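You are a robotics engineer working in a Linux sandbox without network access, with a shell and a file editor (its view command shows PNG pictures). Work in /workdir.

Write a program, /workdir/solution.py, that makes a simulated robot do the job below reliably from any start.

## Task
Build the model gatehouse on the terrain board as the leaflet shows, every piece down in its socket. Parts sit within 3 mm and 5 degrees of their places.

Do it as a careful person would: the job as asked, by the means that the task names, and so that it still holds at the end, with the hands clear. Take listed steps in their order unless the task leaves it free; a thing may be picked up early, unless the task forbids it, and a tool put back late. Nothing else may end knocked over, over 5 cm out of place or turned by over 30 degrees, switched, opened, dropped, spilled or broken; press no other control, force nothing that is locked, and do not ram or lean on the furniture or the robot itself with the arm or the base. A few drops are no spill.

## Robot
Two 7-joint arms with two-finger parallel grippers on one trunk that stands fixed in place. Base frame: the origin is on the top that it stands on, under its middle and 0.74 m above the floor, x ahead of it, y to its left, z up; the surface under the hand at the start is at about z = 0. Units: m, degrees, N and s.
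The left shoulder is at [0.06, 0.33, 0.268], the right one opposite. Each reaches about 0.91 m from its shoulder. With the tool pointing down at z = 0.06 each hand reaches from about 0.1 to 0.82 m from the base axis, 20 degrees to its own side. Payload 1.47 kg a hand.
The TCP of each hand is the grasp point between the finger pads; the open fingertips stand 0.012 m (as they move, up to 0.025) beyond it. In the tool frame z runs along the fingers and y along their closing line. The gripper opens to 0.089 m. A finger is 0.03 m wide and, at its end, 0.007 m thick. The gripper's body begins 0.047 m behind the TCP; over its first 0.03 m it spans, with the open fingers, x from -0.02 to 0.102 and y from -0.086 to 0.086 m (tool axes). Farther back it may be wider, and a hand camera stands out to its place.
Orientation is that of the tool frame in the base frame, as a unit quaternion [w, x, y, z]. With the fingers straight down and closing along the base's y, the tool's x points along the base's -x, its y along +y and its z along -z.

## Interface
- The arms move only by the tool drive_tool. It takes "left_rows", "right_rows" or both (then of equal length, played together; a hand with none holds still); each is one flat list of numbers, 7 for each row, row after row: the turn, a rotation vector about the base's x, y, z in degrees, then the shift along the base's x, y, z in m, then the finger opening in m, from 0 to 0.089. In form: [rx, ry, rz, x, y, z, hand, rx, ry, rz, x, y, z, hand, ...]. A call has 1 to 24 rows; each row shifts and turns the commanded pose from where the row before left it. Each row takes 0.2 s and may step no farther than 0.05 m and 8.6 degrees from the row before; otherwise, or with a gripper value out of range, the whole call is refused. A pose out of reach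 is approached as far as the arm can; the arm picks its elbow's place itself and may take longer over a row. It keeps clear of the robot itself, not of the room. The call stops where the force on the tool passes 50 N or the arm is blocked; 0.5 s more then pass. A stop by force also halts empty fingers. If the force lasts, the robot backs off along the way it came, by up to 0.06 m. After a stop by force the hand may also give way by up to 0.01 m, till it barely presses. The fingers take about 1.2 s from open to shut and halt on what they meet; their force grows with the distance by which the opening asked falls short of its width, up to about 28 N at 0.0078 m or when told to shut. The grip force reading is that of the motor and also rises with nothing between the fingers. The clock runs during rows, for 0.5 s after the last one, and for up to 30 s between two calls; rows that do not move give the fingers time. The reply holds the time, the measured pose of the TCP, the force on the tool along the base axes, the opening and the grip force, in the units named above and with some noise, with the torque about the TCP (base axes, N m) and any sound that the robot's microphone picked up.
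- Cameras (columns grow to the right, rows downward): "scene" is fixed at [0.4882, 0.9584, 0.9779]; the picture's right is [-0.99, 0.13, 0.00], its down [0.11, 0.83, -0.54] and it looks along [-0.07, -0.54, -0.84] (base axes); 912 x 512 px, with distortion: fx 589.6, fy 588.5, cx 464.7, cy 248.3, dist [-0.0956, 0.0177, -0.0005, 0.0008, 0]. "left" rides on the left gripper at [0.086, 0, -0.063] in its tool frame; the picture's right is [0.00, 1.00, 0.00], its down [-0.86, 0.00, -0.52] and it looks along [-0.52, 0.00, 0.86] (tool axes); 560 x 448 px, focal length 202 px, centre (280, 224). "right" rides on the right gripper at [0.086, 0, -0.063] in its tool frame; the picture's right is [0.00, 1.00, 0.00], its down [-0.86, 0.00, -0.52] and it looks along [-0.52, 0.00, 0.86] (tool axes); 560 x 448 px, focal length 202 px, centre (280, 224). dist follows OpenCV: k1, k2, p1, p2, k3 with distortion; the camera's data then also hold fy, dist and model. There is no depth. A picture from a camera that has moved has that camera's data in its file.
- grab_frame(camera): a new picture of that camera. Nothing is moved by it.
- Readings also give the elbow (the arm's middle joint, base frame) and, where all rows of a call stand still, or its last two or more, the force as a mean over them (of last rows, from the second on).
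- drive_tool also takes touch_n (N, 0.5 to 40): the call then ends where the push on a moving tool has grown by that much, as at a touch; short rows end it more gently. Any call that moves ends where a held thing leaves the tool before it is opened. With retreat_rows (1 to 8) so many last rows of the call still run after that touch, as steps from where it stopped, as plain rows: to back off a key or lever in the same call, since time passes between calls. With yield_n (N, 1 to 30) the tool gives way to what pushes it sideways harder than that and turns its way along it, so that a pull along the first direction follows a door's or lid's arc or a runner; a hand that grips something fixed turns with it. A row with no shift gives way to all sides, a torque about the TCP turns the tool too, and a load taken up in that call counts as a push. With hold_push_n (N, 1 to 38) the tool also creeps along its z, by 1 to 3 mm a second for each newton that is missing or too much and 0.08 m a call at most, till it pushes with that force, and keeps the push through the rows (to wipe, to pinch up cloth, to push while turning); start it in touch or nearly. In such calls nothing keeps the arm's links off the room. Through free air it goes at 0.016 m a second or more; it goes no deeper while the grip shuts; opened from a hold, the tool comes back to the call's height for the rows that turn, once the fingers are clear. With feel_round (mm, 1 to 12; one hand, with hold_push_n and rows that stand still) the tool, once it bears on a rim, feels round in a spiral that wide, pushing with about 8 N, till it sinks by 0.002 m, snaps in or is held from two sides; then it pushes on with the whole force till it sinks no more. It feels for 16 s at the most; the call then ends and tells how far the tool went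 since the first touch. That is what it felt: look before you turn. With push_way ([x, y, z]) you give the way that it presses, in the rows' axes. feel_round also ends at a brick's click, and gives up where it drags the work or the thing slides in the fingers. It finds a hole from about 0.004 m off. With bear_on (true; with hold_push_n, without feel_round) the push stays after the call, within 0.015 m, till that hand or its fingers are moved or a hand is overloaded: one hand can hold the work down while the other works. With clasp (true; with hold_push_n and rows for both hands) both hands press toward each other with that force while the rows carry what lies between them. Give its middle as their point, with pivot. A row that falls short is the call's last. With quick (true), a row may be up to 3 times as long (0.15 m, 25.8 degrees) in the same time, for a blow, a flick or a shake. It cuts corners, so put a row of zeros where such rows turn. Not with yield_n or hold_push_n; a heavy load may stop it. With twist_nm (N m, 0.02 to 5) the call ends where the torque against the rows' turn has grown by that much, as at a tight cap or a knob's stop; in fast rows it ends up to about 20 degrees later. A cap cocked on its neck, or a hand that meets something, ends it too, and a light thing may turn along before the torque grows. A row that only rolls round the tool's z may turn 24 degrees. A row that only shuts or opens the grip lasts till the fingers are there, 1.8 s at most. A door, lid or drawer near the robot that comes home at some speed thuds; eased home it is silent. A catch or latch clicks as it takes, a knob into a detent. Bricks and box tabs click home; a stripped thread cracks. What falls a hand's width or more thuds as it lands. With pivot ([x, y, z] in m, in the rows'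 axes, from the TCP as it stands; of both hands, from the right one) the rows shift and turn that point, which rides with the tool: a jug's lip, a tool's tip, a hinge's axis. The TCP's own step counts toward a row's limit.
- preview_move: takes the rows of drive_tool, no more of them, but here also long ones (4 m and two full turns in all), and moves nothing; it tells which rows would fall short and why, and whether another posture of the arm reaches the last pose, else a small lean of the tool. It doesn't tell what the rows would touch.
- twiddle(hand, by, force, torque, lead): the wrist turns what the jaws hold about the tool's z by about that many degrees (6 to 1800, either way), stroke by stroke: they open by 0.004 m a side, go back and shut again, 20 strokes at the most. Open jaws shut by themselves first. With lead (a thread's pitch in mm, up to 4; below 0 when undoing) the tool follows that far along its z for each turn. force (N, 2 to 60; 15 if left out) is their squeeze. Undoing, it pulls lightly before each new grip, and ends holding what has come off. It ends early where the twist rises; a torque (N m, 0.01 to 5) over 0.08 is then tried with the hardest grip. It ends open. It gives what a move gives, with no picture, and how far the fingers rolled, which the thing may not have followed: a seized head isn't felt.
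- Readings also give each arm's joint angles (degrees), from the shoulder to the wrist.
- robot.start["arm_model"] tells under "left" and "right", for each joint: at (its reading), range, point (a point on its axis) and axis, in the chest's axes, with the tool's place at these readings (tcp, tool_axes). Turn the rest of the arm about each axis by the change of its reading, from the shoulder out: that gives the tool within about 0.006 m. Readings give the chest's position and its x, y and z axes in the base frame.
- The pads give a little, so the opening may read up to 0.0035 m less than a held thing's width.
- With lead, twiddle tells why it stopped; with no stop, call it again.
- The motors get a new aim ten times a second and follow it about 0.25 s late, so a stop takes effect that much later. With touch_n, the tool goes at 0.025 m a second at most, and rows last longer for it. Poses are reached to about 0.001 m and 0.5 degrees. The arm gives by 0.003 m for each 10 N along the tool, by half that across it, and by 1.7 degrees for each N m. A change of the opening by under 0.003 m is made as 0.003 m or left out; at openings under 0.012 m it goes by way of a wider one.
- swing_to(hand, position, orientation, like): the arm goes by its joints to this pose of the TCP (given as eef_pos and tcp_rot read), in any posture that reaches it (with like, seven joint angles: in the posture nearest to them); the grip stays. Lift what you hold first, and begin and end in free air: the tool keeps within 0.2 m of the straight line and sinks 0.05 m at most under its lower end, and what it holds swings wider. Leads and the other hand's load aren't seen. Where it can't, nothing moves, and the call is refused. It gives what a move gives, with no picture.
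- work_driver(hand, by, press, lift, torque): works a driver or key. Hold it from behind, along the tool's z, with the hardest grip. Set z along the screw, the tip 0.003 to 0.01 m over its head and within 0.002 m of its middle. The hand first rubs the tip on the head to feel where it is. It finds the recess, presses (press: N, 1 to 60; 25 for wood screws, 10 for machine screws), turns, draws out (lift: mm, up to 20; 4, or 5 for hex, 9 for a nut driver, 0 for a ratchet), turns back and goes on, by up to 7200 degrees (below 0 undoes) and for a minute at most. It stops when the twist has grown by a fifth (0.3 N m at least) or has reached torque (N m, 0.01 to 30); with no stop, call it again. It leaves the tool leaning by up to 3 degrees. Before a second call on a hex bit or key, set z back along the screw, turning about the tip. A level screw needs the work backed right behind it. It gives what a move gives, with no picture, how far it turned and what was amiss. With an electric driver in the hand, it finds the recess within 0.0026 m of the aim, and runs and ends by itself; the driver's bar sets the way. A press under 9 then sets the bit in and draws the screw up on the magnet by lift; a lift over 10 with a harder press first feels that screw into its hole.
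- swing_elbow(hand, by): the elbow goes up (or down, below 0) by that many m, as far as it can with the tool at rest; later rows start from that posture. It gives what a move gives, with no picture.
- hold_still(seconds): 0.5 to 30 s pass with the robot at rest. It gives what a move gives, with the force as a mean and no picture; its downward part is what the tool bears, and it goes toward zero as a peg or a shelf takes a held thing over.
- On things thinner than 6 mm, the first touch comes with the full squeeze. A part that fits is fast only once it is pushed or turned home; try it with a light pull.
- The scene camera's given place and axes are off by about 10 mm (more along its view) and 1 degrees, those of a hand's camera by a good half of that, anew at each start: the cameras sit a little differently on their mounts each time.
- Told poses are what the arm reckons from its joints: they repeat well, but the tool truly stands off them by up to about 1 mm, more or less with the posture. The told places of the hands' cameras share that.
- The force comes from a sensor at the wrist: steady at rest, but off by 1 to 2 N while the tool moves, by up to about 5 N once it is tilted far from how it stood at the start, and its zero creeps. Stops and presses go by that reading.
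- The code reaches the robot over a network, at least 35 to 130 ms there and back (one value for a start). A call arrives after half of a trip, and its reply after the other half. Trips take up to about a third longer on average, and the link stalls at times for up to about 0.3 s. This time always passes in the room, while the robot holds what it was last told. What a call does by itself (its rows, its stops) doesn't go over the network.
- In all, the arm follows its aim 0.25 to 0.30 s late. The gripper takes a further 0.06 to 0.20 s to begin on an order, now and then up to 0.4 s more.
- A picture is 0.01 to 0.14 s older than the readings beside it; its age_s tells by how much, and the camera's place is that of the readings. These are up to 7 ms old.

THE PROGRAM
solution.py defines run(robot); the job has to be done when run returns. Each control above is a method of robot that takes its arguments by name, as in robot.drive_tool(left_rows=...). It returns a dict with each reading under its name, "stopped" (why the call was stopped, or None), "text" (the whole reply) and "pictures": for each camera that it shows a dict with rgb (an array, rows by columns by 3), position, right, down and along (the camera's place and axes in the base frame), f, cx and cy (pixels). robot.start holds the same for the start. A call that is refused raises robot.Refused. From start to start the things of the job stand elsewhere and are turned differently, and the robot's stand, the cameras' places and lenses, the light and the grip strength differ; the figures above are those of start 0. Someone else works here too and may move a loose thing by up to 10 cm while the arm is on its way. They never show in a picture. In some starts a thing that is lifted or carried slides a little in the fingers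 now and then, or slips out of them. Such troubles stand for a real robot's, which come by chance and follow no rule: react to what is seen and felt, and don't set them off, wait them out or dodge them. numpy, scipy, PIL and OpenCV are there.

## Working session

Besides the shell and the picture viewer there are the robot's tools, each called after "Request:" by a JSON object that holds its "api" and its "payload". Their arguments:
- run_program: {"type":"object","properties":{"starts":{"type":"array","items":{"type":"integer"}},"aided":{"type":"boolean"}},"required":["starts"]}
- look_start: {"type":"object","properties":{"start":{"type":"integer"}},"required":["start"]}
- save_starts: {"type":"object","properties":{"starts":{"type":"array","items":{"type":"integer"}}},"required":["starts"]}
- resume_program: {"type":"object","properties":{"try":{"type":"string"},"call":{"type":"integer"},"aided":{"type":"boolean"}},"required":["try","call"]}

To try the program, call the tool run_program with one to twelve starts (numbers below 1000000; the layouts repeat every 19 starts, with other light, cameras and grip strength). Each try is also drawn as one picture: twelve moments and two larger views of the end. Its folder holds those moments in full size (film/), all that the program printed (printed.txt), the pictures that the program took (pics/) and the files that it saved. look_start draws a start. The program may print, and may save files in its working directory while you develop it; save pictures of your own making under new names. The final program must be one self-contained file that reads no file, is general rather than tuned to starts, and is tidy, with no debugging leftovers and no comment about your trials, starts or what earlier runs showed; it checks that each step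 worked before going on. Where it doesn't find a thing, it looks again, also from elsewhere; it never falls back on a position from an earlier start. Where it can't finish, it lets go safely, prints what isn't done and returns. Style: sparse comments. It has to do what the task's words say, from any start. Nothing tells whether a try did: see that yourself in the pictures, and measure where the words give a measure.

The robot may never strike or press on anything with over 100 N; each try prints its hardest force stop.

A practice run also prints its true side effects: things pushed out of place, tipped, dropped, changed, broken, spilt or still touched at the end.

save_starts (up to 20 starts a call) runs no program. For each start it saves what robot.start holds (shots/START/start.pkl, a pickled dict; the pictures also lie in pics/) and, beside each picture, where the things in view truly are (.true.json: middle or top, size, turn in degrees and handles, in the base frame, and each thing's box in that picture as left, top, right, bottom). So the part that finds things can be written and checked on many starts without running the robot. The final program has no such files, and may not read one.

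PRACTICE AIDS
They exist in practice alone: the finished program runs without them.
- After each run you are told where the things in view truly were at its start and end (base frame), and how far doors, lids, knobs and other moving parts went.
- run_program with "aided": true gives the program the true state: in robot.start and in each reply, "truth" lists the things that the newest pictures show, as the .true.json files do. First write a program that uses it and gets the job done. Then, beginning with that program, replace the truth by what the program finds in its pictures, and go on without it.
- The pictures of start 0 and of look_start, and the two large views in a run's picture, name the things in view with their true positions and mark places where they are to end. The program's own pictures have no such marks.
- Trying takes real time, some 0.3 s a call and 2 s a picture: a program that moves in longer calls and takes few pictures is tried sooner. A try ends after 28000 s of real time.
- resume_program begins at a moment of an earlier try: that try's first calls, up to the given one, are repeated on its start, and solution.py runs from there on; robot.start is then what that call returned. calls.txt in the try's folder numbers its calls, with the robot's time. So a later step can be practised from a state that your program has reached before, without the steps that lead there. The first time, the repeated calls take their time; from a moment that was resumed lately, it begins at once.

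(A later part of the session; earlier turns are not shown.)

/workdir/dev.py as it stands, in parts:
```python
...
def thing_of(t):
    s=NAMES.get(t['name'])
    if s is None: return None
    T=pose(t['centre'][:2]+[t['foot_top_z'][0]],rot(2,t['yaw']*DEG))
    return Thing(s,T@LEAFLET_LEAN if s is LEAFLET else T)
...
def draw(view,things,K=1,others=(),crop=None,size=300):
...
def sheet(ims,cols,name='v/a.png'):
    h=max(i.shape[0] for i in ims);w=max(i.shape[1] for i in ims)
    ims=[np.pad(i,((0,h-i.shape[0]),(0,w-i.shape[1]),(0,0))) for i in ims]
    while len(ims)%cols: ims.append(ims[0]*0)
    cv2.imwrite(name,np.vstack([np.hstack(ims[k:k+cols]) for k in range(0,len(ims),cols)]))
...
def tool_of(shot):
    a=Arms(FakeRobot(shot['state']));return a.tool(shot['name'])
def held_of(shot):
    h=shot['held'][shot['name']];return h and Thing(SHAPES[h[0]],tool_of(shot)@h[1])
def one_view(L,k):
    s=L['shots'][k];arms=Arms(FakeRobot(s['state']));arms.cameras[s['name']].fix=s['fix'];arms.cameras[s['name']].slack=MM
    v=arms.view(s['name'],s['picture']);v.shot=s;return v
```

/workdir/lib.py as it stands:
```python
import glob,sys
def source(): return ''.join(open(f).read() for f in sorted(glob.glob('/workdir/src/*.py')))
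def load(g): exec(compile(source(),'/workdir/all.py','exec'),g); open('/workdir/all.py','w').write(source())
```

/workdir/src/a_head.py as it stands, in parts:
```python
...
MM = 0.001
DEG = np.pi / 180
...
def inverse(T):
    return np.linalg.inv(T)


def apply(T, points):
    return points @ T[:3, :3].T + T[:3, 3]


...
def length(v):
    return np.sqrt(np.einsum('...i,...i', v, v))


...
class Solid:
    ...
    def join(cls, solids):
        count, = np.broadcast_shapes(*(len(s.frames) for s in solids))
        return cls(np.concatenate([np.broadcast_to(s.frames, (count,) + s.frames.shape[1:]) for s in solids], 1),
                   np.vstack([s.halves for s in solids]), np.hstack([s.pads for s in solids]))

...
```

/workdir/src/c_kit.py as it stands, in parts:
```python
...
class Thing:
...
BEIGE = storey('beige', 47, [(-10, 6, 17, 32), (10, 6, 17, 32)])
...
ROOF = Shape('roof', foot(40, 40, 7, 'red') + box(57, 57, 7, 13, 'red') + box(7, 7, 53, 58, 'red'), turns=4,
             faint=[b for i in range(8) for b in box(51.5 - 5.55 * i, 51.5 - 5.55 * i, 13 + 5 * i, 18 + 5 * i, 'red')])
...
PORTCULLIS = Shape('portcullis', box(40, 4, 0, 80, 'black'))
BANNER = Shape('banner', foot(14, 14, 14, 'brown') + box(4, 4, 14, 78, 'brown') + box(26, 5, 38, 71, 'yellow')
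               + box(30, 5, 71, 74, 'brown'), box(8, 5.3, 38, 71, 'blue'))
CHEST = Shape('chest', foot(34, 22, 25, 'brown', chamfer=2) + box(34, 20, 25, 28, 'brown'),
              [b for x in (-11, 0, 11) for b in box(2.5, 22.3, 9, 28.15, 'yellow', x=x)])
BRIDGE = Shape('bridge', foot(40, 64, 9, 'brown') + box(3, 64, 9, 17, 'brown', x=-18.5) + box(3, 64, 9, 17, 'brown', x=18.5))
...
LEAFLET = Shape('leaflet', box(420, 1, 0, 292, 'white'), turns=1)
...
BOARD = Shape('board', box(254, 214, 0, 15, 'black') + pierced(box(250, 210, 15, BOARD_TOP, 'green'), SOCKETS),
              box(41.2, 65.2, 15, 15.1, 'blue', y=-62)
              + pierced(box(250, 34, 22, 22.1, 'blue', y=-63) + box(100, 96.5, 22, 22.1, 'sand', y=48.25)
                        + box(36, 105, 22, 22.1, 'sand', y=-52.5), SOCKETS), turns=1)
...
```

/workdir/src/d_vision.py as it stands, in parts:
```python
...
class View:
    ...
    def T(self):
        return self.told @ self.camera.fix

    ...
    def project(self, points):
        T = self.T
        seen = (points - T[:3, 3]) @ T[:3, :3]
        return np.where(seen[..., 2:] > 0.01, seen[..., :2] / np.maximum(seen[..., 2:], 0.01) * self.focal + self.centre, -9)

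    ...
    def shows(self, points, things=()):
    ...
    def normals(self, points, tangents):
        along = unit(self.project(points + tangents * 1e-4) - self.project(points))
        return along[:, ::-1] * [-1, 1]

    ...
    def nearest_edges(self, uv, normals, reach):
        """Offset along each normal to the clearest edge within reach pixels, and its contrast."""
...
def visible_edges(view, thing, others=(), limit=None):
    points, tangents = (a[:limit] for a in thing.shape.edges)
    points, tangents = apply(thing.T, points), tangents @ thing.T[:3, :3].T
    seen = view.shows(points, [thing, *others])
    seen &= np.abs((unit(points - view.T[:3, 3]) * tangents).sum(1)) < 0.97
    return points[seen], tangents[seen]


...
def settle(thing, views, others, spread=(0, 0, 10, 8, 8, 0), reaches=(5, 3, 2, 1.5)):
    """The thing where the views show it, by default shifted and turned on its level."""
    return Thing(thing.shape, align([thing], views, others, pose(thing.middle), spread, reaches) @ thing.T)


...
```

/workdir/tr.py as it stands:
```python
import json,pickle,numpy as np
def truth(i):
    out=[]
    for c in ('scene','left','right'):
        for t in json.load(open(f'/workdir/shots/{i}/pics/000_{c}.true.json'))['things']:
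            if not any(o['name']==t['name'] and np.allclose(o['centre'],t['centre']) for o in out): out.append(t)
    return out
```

Request:
{"api": "run_program", "payload": {"starts": [4], "aided": true}}

```text
start 4: the program ran to its end; ended at 304 s after 200 calls; force stops 0; side effects: gh wall1 is still touched; picture: runs/011_start4/film.png
truly, at the start (base frame, m): grey tower storey middle [0.513, 0.578, 0.029], turned -2.0 degrees; grey tower storey middle [0.529, 0.035, 0.029], turned -26.0 degrees; beige tower storey middle [0.374, 0.537, 0.024], turned 67.0 degrees; beige tower storey middle [0.13, 0.073, 0.024], turned -125.0 degrees; beige tower storey middle [0.362, 0.033, 0.024], turned -2.0 degrees; battlement middle [0.14, 0.453, 0.015], turned -80.0 degrees; yellow banner middle [0.493, 0.494, 0.039], turned 31.0 degrees; red roof middle [0.577, -0.062, 0.029], turned 3.0 degrees; gate arch middle [0.475, 0.41, 0.035], turned -42.0 degrees; portcullis middle [0.284, 0.559, 0.044], turned -90.0 degrees; curtain wall middle [0.286, 0.452, 0.027], turned 71.0 degrees; curtain wall middle [0.485, 0.253, 0.027], turned 9.0 degrees; wooden bridge middle [0.427, -0.231, 0.009], turned -107.0 degrees; treasure chest middle [0.485, -0.07, 0.014], turned 9.0 degrees; slotted block middle [0.285, 0.559, 0.012], turned -90.0 degrees; gatehouse leaflet middle [0.679, 0.256, 0.133], turned -89.0 degrees
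truly, at the end (base frame, m): grey tower storey middle [0.513, 0.578, 0.029], turned -2.0 degrees; grey tower storey middle [0.529, 0.035, 0.029], turned -26.0 degrees; beige tower storey middle [0.374, 0.537, 0.024], turned 67.0 degrees; beige tower storey middle [0.13, 0.073, 0.024], turned -125.0 degrees; beige tower storey middle [0.362, 0.033, 0.024], turned -2.0 degrees; battlement middle [0.14, 0.453, 0.015], turned -80.0 degrees; yellow banner middle [0.493, 0.494, 0.039], turned 31.0 degrees; red roof middle [0.577, -0.062, 0.029], turned 3.0 degrees; gate arch middle [0.475, 0.41, 0.035], turned -42.0 degrees; portcullis middle [0.284, 0.559, 0.044], turned -90.0 degrees; curtain wall middle [0.286, 0.452, 0.027], turned 71.0 degrees; curtain wall middle [0.372, 0.318, 0.051], turned 90.0 degrees; wooden bridge middle [0.427, -0.231, 0.009], turned -107.0 degrees; treasure chest middle [0.38, 0.25, 0.028], turned -90.0 degrees; terrain board middle [0.315, 0.25, 0.011], turned -90.0 degrees; slotted block middle [0.285, 0.559, 0.012], turned -90.0 degrees
Traceback (most recent call last):
  File "solution.py", line 1560, in run
    b.build()
    ~~~~~~~^^
  File "solution.py", line 1464, in build
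    self.place(n, move)
    ~~~~~~~~~~^^^^^^^^^
  File "solution.py", line 1445, in place
    self.insert(n, hand)
    ~~~~~~~~~~~^^^^^^^^^
  File "solution.py", line 1440, in insert
    raise Trouble(f'the {STEPS[n].shape.name} does not go into its socket')
<run_path>.Trouble: the curtain wall does not go into its socket

placed 1 views 49 calls 153 time 304.4 real 250 cpu 29
```

```bash
cd /workdir && sed -n '/^STEP 0/,$p' runs/011_start4/notes.txt | grep -v 'picture\|model moved'| cut -c1-150; cat > t21.py <<'E'
from dev import *
import sys
L=pickle.load(open(sys.argv[1]+'/log.pkl','rb'))
for k,s in enumerate(L['shots']):
    if 'held_fit' in s and s['truth']:
        h=held_of(s);f=Thing(h.shape,s['held_fit']);t=min(s['truth'],key=lambda t:length(t['centre']-h.middle));R=tool_of(s)[:3,:3]
        print(k,t['name'][:12],'ref',np.round((t['centre']-h.middle)@R*1000,1),'fit',np.round((t['centre']-f.middle)@R*1000,1),t['tilt'],t['centre'],t['yaw'])
E
python3 t21.py runs/011_start4
```

```text
STEP 0 chest t=170 right cost 1.0 at [0.48, -0.07, 0.01] grasp [0.0, 0.0, 38.7] z [0.0, 0.0, -1.0] final True
  sees chest True [-1.2, -0.6, 0.0] -0.3 0.77
  drive [-1.1, -0.8, -70.3] miss [-0.0, -0.4, 0.2] [0.1, 0.0, -0.1] F [-0.3, 0.2, -0.1] w 88.7 
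  sees chest True [0.0, 0.2, 0.0] 0.2 0.71
  drive [0.1, 0.5, -32.6] miss [0.3, 0.0, -0.6] [0.1, 0.0, -0.2] F [-0.5, 0.4, 0.1] w 40.5 
  drive [0.0, 0.0, 110.0] miss [0.6, -0.6, 0.3] [0.0, 0.0, 0.0] F [-0.4, 0.5, -0.2] w 22.0 
  held kept [0.0, -0.0, 0.5] [0.0, 0.0, -0.0] ev [0.68, 0.84]
  drive [0.0, 0.1, -88.5] miss [0.5, 0.0, -0.4] [0.2, 0.0, 0.2] F [-0.6, 0.2, -0.1] w 22.0 
  held kept [-0.1, -0.2, 0.6] [0.0, 0.4, 0.0] ev [0.71, 0.88]
  drive [-0.2, 0.0, -12.6] miss [0.1, 1.0, 5.4] [0.1, -0.2, 0.2] F [-0.6, 1.7, -0.5] w 22.0 stopped in row 8 (right hand): the force
  drive [0.0, 0.0, 7.6] miss [0.1, -0.6, 0.2] [0.0, 0.0, 0.0] F [-0.5, 0.6, -0.3] w 22.0 
  held kept [-0.1, -0.0, 0.6] [0.0, 0.4, 0.0] ev [0.69, 0.86]
  drive [-0.4, -0.5, -13.3] miss [0.3, -0.5, 10.0] [-0.1, 0.3, -0.4] F [-0.5, 0.4, 0.3] w 22.0 stopped in row 6 (right hand): the force
  drive [0.0, 0.0, 3.0] miss [-0.1, -0.1, -0.4] [0.0, 0.0, 0.0] F [-0.4, 0.1, -0.2] w 22.0 
  held kept [-0.0, 0.3, 0.8] [-0.0, 0.4, 0.0] ev [0.73, 0.86]
  drive [-0.3, -0.9, -12.6] miss [-0.1, 0.2, 9.9] [-0.0, -0.3, 0.2] F [-0.4, 0.5, 0.3] w 22.0 stopped in row 6 (right hand): the force
  drive [0.0, 0.0, 3.1] miss [0.1, -0.3, -0.2] [0.1, 0.1, -0.1] F [-0.4, 0.3, -0.6] w 22.0 
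  held kept [-0.0, -0.0, 1.0] [0.0, 0.3, 0.0] ev [0.76, 0.86]
  drive [0.2, 3.0, -12.7] miss [-0.0, 0.0, 1.6] [0.0, -0.2, 0.1] F [-0.3, 0.3, 0.4] w 22.0 stopped in row 11 (right hand): the forc
  drive [-0.1, 0.1, 82.5] miss [-0.3, 0.1, -0.3] [0.0, 0.0, 0.0] F [-0.3, 0.4, -0.4] w 30.0 
  verified 0.6441938785997123
STEP 1 curtain wall t=235 left cost 1.0 at [0.48, 0.25, 0.03] grasp [0.0, 0.0, 42.6] z [0.0, 0.0, -1.0] final True
  sees curtain wall True [0.5, -0.3, 0.0] -0.1 0.9
  drive [0.7, -0.3, -39.7] miss [0.0, 0.4, 0.4] [-0.0, 0.2, 0.1] F [0.0, 0.1, 0.0] w 88.7 
  sees curtain wall True [0.1, -0.0, 0.0] 0.0 0.89
  drive [0.3, -0.5, -54.6] miss [-0.1, 0.2, -0.4] [-0.0, 0.2, 0.1] F [-0.1, -0.1, 0.0] w 33.6 
  drive [0.0, 0.0, 110.0] miss [-1.0, -0.2, -0.2] [0.0, 0.0, 0.0] F [-0.3, 0.3, -0.4] w 16.0 
  held kept [-0.0, -0.0, -0.4] [0.0, 0.0, 0.0] ev [0.82, 0.88]
  drive [0.1, 0.6, -88.9] miss [-0.4, 0.2, 0.2] [0.0, 0.1, -0.0] F [-0.3, 0.0, 0.1] w 16.0 
  held SLID [3.5, -0.0, 10.0] [-0.0, 1.3, 0.0] ev [0.77, 0.73]
  drive [-3.1, -0.3, -2.5] miss [2.2, 0.5, 5.7] [-0.2, -1.2, 0.0] F [0.5, 0.0, -0.2] w 16.0 stopped in row 5 (left hand): the force 
  drive [0.0, 0.0, 7.3] miss [-0.6, 0.0, 0.2] [0.3, 0.7, -0.1] F [-0.2, 0.2, -0.3] w 16.0 
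  held kept [-0.0, 0.4, -0.1] [-0.0, -0.0, 0.1] ev [0.75, 0.75]
  drive [-1.5, -0.3, -13.4] miss [0.5, -0.5, 9.5] [0.3, 0.6, -0.2] F [-0.5, 0.1, 0.6] w 16.0 stopped in row 7 (left hand): the force 
  drive [0.0, 0.0, 3.5] miss [-0.3, -0.1, 0.1] [-0.0, -0.1, -0.0] F [-0.2, 0.1, -0.4] w 16.0 
  held kept [0.0, 0.2, 0.1] [0.0, -0.2, 0.0] ev [0.79, 0.72]
  drive [-1.7, 0.6, -12.6] miss [0.1, 0.3, 9.7] [0.0, -0.0, -0.1] F [-0.1, 0.0, 0.1] w 16.0 stopped in row 6 (left hand): the force 
  drive [0.0, 0.0, 3.3] miss [-0.3, -0.2, -0.5] [0.0, 0.0, 0.0] F [-0.1, 0.1, -0.5] w 16.0 
  held kept [-0.0, -0.2, -0.1] [-0.0, -0.0, -0.1] ev [0.76, 0.71]
  drive [3.0, -0.3, -12.8] miss [-0.2, 0.1, 9.8] [-0.0, -0.2, -0.0] F [-0.4, 0.1, 0.5] w 16.0 stopped in row 7 (left hand): the force 
  drive [0.0, 0.0, 3.2] miss [-0.1, 0.1, -0.3] [0.0, 0.0, 0.0] F [-0.2, 0.1, -0.2] w 16.0 
  held kept [0.0, 0.3, 0.1] [0.0, -0.2, 0.0] ev [0.77, 0.74]
  drive [-1.2, -1.1, -12.5] miss [-0.6, 0.1, 9.7] [0.0, 0.1, 0.5] F [-0.4, 0.2, 0.6] w 16.0 stopped in row 5 (left hand): the force 
  drive [0.0, 0.0, 3.3] miss [0.0, 0.2, -0.3] [0.0, -0.1, 0.0] F [-0.1, -0.2, -0.5] w 16.0 
  held kept [0.0, 0.1, 0.5] [0.0, -0.3, 0.1] ev [0.81, 0.74]
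  drive [0.9, 1.8, -12.5] miss [0.3, -0.6, 9.7] [-0.2, 0.0, -0.2] F [0.0, -0.2, 0.2] w 16.0 stopped in row 5 (left hand): the force 
  drive [0.0, 0.0, 3.3] miss [-0.2, 0.3, 0.5] [0.0, 0.0, 0.0] F [-0.8, 0.2, -0.4] w 16.0 
  held kept [0.0, 0.4, 0.2] [-0.0, -0.1, 0.0] ev [0.76, 0.75]
  drive [-3.1, -0.7, -14.0] miss [0.3, 0.5, 9.7] [-0.2, -0.2, -0.1] F [-0.1, 0.1, 0.6] w 16.0 stopped in row 7 (left hand): the force 
  drive [0.0, 0.0, 3.3] miss [-0.4, -0.1, -0.2] [-0.0, -0.1, 0.0] F [-0.3, -0.2, -0.2] w 16.0 
  held kept [0.1, 0.2, 0.0] [0.0, -0.3, -0.0] ev [0.79, 0.76]
  drive [5.3, -0.6, -12.9] miss [0.9, -0.1, 8.9] [0.3, -0.0, -0.1] F [0.3, 0.1, 0.4] w 16.0 stopped in row 8 (left hand): the force 
  drive [0.0, 0.0, 4.1] miss [-1.2, -0.4, -0.2] [0.0, 0.1, 0.0] F [-0.2, 0.1, -0.4] w 16.0 
32 treasure che ref [-1.7  0.3  2.4] fit [-1.8  0.3  1.9] 1 [0.38, 0.248, 0.127] -90.0
33 treasure che ref [-1.9 -0.3  1.9] fit [-2.  -0.1  1.3] 1 [0.38, 0.248, 0.039] -90.0
34 treasure che ref [-1.2 -0.3  1.6] fit [-1.3 -0.2  1. ] 0 [0.38, 0.249, 0.04] -90.0
35 treasure che ref [-1.1  0.2  1.9] fit [-1.2 -0.2  1.1] 0 [0.38, 0.248, 0.039] -90.0
36 treasure che ref [-1.2  0.2  2.2] fit [-1.3  0.3  1.2] 0 [0.38, 0.247, 0.039] -90.0
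40 curtain wall ref [-0.9 -0.5 -0.3] fit [-0.8 -0.5  0.1] 0 [0.372, 0.318, 0.142] 90.0
41 curtain wall ref [ 0.4  0.3 12. ] fit [-3.4  0.3  2. ] 0 [0.373, 0.318, 0.041] 90.0
42 curtain wall ref [-3.7 -0.4  1.6] fit [-3.6 -0.8  1.7] 1 [0.371, 0.319, 0.052] 90.0
43 curtain wall ref [-3.  -0.2  2.2] fit [-2.9 -0.4  2.1] 2 [0.37, 0.318, 0.051] 90.0
44 curtain wall ref [-3.4  0.3  2.1] fit [-3.4  0.5  2.2] 1 [0.368, 0.318, 0.051] 90.0
45 curtain wall ref [-3.   0.2  1.9] fit [-3.  -0.1  1.8] 1 [0.371, 0.318, 0.051] 90.0
46 curtain wall ref [-3.2  0.4  2.1] fit [-3.1  0.3  1.6] 1 [0.369, 0.317, 0.051] 90.0
47 curtain wall ref [-3.4 -0.2  2.5] fit [-3.4 -0.6  2.3] 1 [0.37, 0.319, 0.052] 90.0
48 curtain wall ref [-3.2 -0.5  1.2] fit [-3.1 -0.7  1.2] 1 [0.367, 0.319, 0.052] 90.0
```

```bash
cd /workdir && cat > refit.py <<'E'
from dev import *
import sys,glob,collections
def things_of(s):
    out=[]
    for t in s['truth'] or []:
        x=thing_of(t)
        if x and t['tilt']<=1 and x.shape is not LEAFLET:
            x.T[2,3]=t['centre'][2]-t['size'][2]/2 if t['foot_top_z'][0]>.0005 else 0;out.append(x)
    return out
def gather(dirs,far):
    D=collections.defaultdict(list)
    for d in dirs:
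        L=pickle.load(open(d+'/log.pkl','rb'))
        for k,s in enumerate(L['shots']):
            s['fix']=L['fix'][s['name']];T=things_of(s);eye=np.array(s['picture']['position'])
            near=[x for x in T if length(x.middle-eye)<far]
            if not near: continue
            v=one_view(L,k)
            for x in near:
                oth=[o for o in T if o is not x]
                if v.shows(apply(x.T,x.shape.inner),oth).mean()>.3: D[x.shape].append((v,x,oth))
    return D
def refit(shape,items,count=70):
    items=sorted(items,key=lambda i:length(i[0].T[:3,3]-i[1].middle))[:count];keys={};blocks=[]
    for v,x,oth in items:
        f=settle(x,[v],oth,(0,0,.7,.7,.7,.5),(3,2,1.5));p,t=visible_edges(v,f,oth)
        if len(p)<20: continue
        uv=v.project(p);n=v.normals(p,t);o,c=v.nearest_edges(uv,n,2.5);loc=apply(inverse(f.T),p);ax=np.abs(t@f.T[:3,:3]).argmax(1)
        pull=np.stack([((v.project(p+a*1e-5)-uv)*n).sum(1)*1e5*MM for a in f.T[:3,:3].T],1)
        A=np.zeros((len(p),80))
        for i in range(len(p)):
            for a in range(3):
                if a!=ax[i]:
                    val=loc[i,a]*1000;sym=a==0 or (a==1 and shape is not BOARD)
                    key=('xyz'[0 if a==1 and len(shape.turns)==4 else a],round(abs(val) if sym else val,1))
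                    A[i,keys.setdefault(key,len(keys))]+=pull[i,a]*(np.sign(val) if sym else 1)
        Jp=np.column_stack([pull*[.7,.7,.5],(loc[:,0]*pull[:,1]-loc[:,1]*pull[:,0])*1000*.7*DEG]);p0=np.r_[(f.T[:3,3]-x.T[:3,3])@f.T[:3,:3]*1000/[.7,.7,.5],0]
        blocks.append([A,Jp,o,c*c/(c*c+.03**2),p0,np.zeros(4)])
    y=np.zeros(80)
    for tol in (2,1.2,.8,.6,.5,.5):
        H=np.eye(80)/2**2;g=np.zeros(80);S=[]
        for b in blocks:
            A,Jp,o,tr,p0,p=b;w=tr/(1+((o-A@y-Jp@p)/tol)**2)**2/tol**2/16
            Hp=np.linalg.inv((Jp.T*w)@Jp+np.eye(4));B=(A.T*w)@Jp;gp=(Jp.T*w)@o-p0
            H+=(A.T*w)@A-B@Hp@B.T;g+=(A.T*w)@o-B@Hp@gp;S.append((Hp,B,gp))
        y=np.linalg.solve(H,g)
        for b,(Hp,B,gp) in zip(blocks,S): b[5]=Hp@(gp-B.T@y)
    sd=np.sqrt(np.diag(np.linalg.inv(H)))
    print(shape.name,len(blocks),'d',np.round([length(i[0].T[:3,3]-i[1].middle) for i in (items[0],items[-1])],2),' '.join(f'{k[0]}{k[1]:g}:{y[i]:+.1f}'+('?' if sd[i]>.25 else '') for k,i in sorted(keys.items()) if sd[i]<.7))
if __name__=='__main__':
    D=gather(sys.argv[2:],float(sys.argv[1]))
    for s in D: refit(s,D[s])
E
python3 refit.py .3 runs/008_start{0,1,4,10,11} runs/009_start4 runs/011_start4
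```

```text
curtain wall 70 d [0.12 0.28] x8:-0.0 y5:+0.1 y16:-0.0 y26:+0.1 y37:-0.0 z1.2:+0.2 z46:+0.1 z54:-0.2
board 70 d [0.16 0.27] x17.6:-0.1 x18:-0.3 x20.6:+0.1 x22.4:+0.3 x37.6:-0.1 x47.4:+0.2 x50:+0.2 x59.4:+0.1 x76.6:-0.0 x88.6:-0.0 x125:-0.0 x127:-0.1 y-107:+0.2 y-105:+0.0 y-94.6:-0.1 y-80:-0.2 y-46:+0.0 y-30.6:-0.1 y-29.4:-0.1 y-18.6:-0.0 y-1.4:-0.1 y0:-1.2 y10.6:-0.1 y20.4:+0.0 y53.4:+0.0 y76.6:-0.2 y95.6:-0.1 y96.5:+0.3 y105:-0.1 y107:-0.3 z0:-0.1? z15:-1.6 z22:-0.5 z22.1:-0.3
beige storey 42 d [0.16 0.3 ] x7:-0.4 x13:+0.5 x20.6:+0.1 x26:-0.0 x26.1:+0.5 x26.2:+0.5 z7:-0.4 z17:+0.4? z32:+1.4? z47:-0.5
grey storey 34 d [0.21 0.31] x1.5:+0.0 x20.6:+0.1 x26:+0.2 x26.1:+0.4 x26.2:+0.3 z7:-0.3? z41:+0.4? z57:-0.4
bridge 11 d [0.19 0.31] x17:-0.9 x20:-0.2 y32:+0.2 z1.2:+0.0? z17:-0.1?
battlement 8 d [0.28 0.3 ] x6:+0.3 x7.6:-0.2 x16.5:+0.2 x23.5:+0.0 x28.5:-0.0 z20:-0.3? z29:-0.5?
banner 13 d [0.22 0.31] x2:-0.6 x4:-0.2 x7:-0.0 x13:-0.2 x15:+0.0? y2:-0.3 y2.5:-0.1 y2.6:-0.1 y2.7:+0.1? y7:-0.1 z1.2:+0.4? z14:+0.1? z38:+0.4? z74:-1.7?
gate arch 32 d [0.14 0.3 ] x16.2:-0.3 x20.6:+0.1 x37:-0.1? x39:-0.3 y2.6:-0.1 y8:+0.1? y11:-0.0 z1.2:+0.2? z7:+0.2? z47:+0.1 z69:+0.2
roof 16 d [0.21 0.3 ] x3.5:+0.1 x28.5:+0.4 z7:+0.6? z13:+1.6? z58:-0.7?
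chest 39 d [0.13 0.29] x1.2:-0.1 x1.3:-0.1 x9.7:+0.1 x9.8:+0.1 x12.2:-0.2 x12.3:-0.2 x17:-0.2 y10:+0.0 y11:-0.0 y11.1:-0.3 y11.2:-0.2 z2:-1.5? z9:-2.0? z25:-0.3? z28:-1.3 z28.1:-0.3 z28.2:-0.1
portcullis 6 d [0.2  0.29] x20:-0.1? y2:-0.1 z80:-0.1?
slotted block 3 d [0.22 0.29] x30:+0.0 y2.5:+0.1? y20:-0.2 z0:+0.1? z24:-0.6?
```

```bash
cd /workdir && cat > t22.py <<'E'
from refit import *
D=gather(['runs/011_start4','runs/009_start4','runs/008_start11','runs/008_start10'],.28);out=[]
for shape,n in ((CHEST,(0,4,7,9,12,15)),(PORTCULLIS,(0,1,2)),(BANNER,(0,1,2)),(BRIDGE,(0,1)),(ROOF,(0,))):
    I=sorted(D[shape],key=lambda i:length(i[0].T[:3,3]-i[1].middle))
    for k in n:
        v,x,o=I[min(k,len(I)-1)];v.free[1:-1,1:-1]=True;out.append(draw(v,[],crop=x,size=230))
sheet(out,5)
E
python3 t22.py
```

```text
(no output)
```

View /workdir/v/a.png

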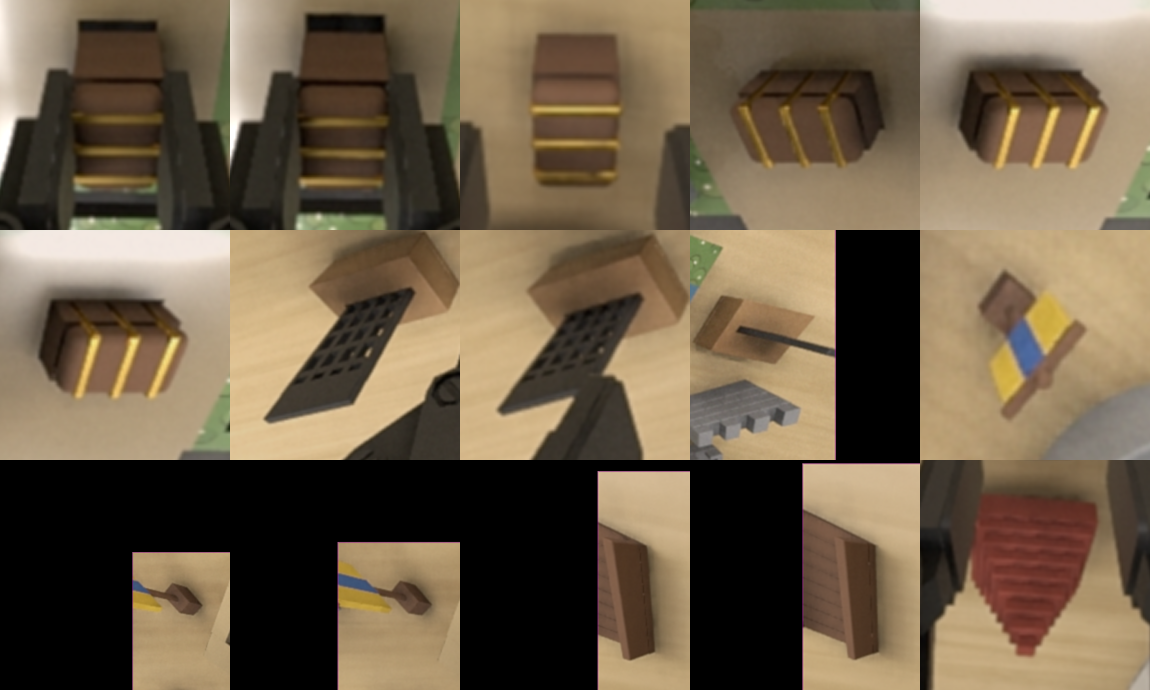

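```bash
cd /workdir && cat > t22.py <<'E'
from refit import *
D=gather(['runs/011_start4','runs/009_start4']+glob.glob('runs/008_start*'),.36);out=[]
def face(shape,y,K,n):
    def res(i):
        v,x,o=i;P=apply(x.T,np.array([[a*shape.size[0]/2,0,z*shape.size[2]] for a,z in((-1,.3),(1,.3),(1,1),(-1,1))]))
        return cv2.contourArea(v.project(P).astype(np.float32))*v.shows(P).all()
    for v,x,o in sorted(D[shape],key=res)[::-1][:n]:
        x=settle(x,[v],o,(1,1,1,1,1,.3),(3,2,1.5));s=np.sign(apply(inverse(x.T),v.T[:3,3])[1])
        u,z=np.meshgrid(np.arange(-32,32,1/K),np.arange(85,-3,-1/K));uv=v.project(apply(x.T,np.stack([u,u*0+s*y,z],-1)*MM)).astype(np.float32)
        im=(255*(np.clip(cv2.remap(v.rgb,uv,None,cv2.INTER_CUBIC),0,255)/255)**.6).astype(np.uint8)[...,::-1].copy()
        for zz in range(0,85,10): cv2.line(im,(0,int((85-zz)*K)),(14,int((85-zz)*K)),(0,0,255))
        for uu in range(-30,31,10): cv2.line(im,(int((uu+32)*K),0),(int((uu+32)*K),10),(0,0,255))
        out.append(im)
face(PORTCULLIS,2,4,3);face(CHEST,11,4,2);face(BANNER,2.5,4,2);face(ROOF,0,4,1);face(BEIGE,26,4,2)
sheet(out,5)
E
python3 t22.py
```

```text
(no output)
```

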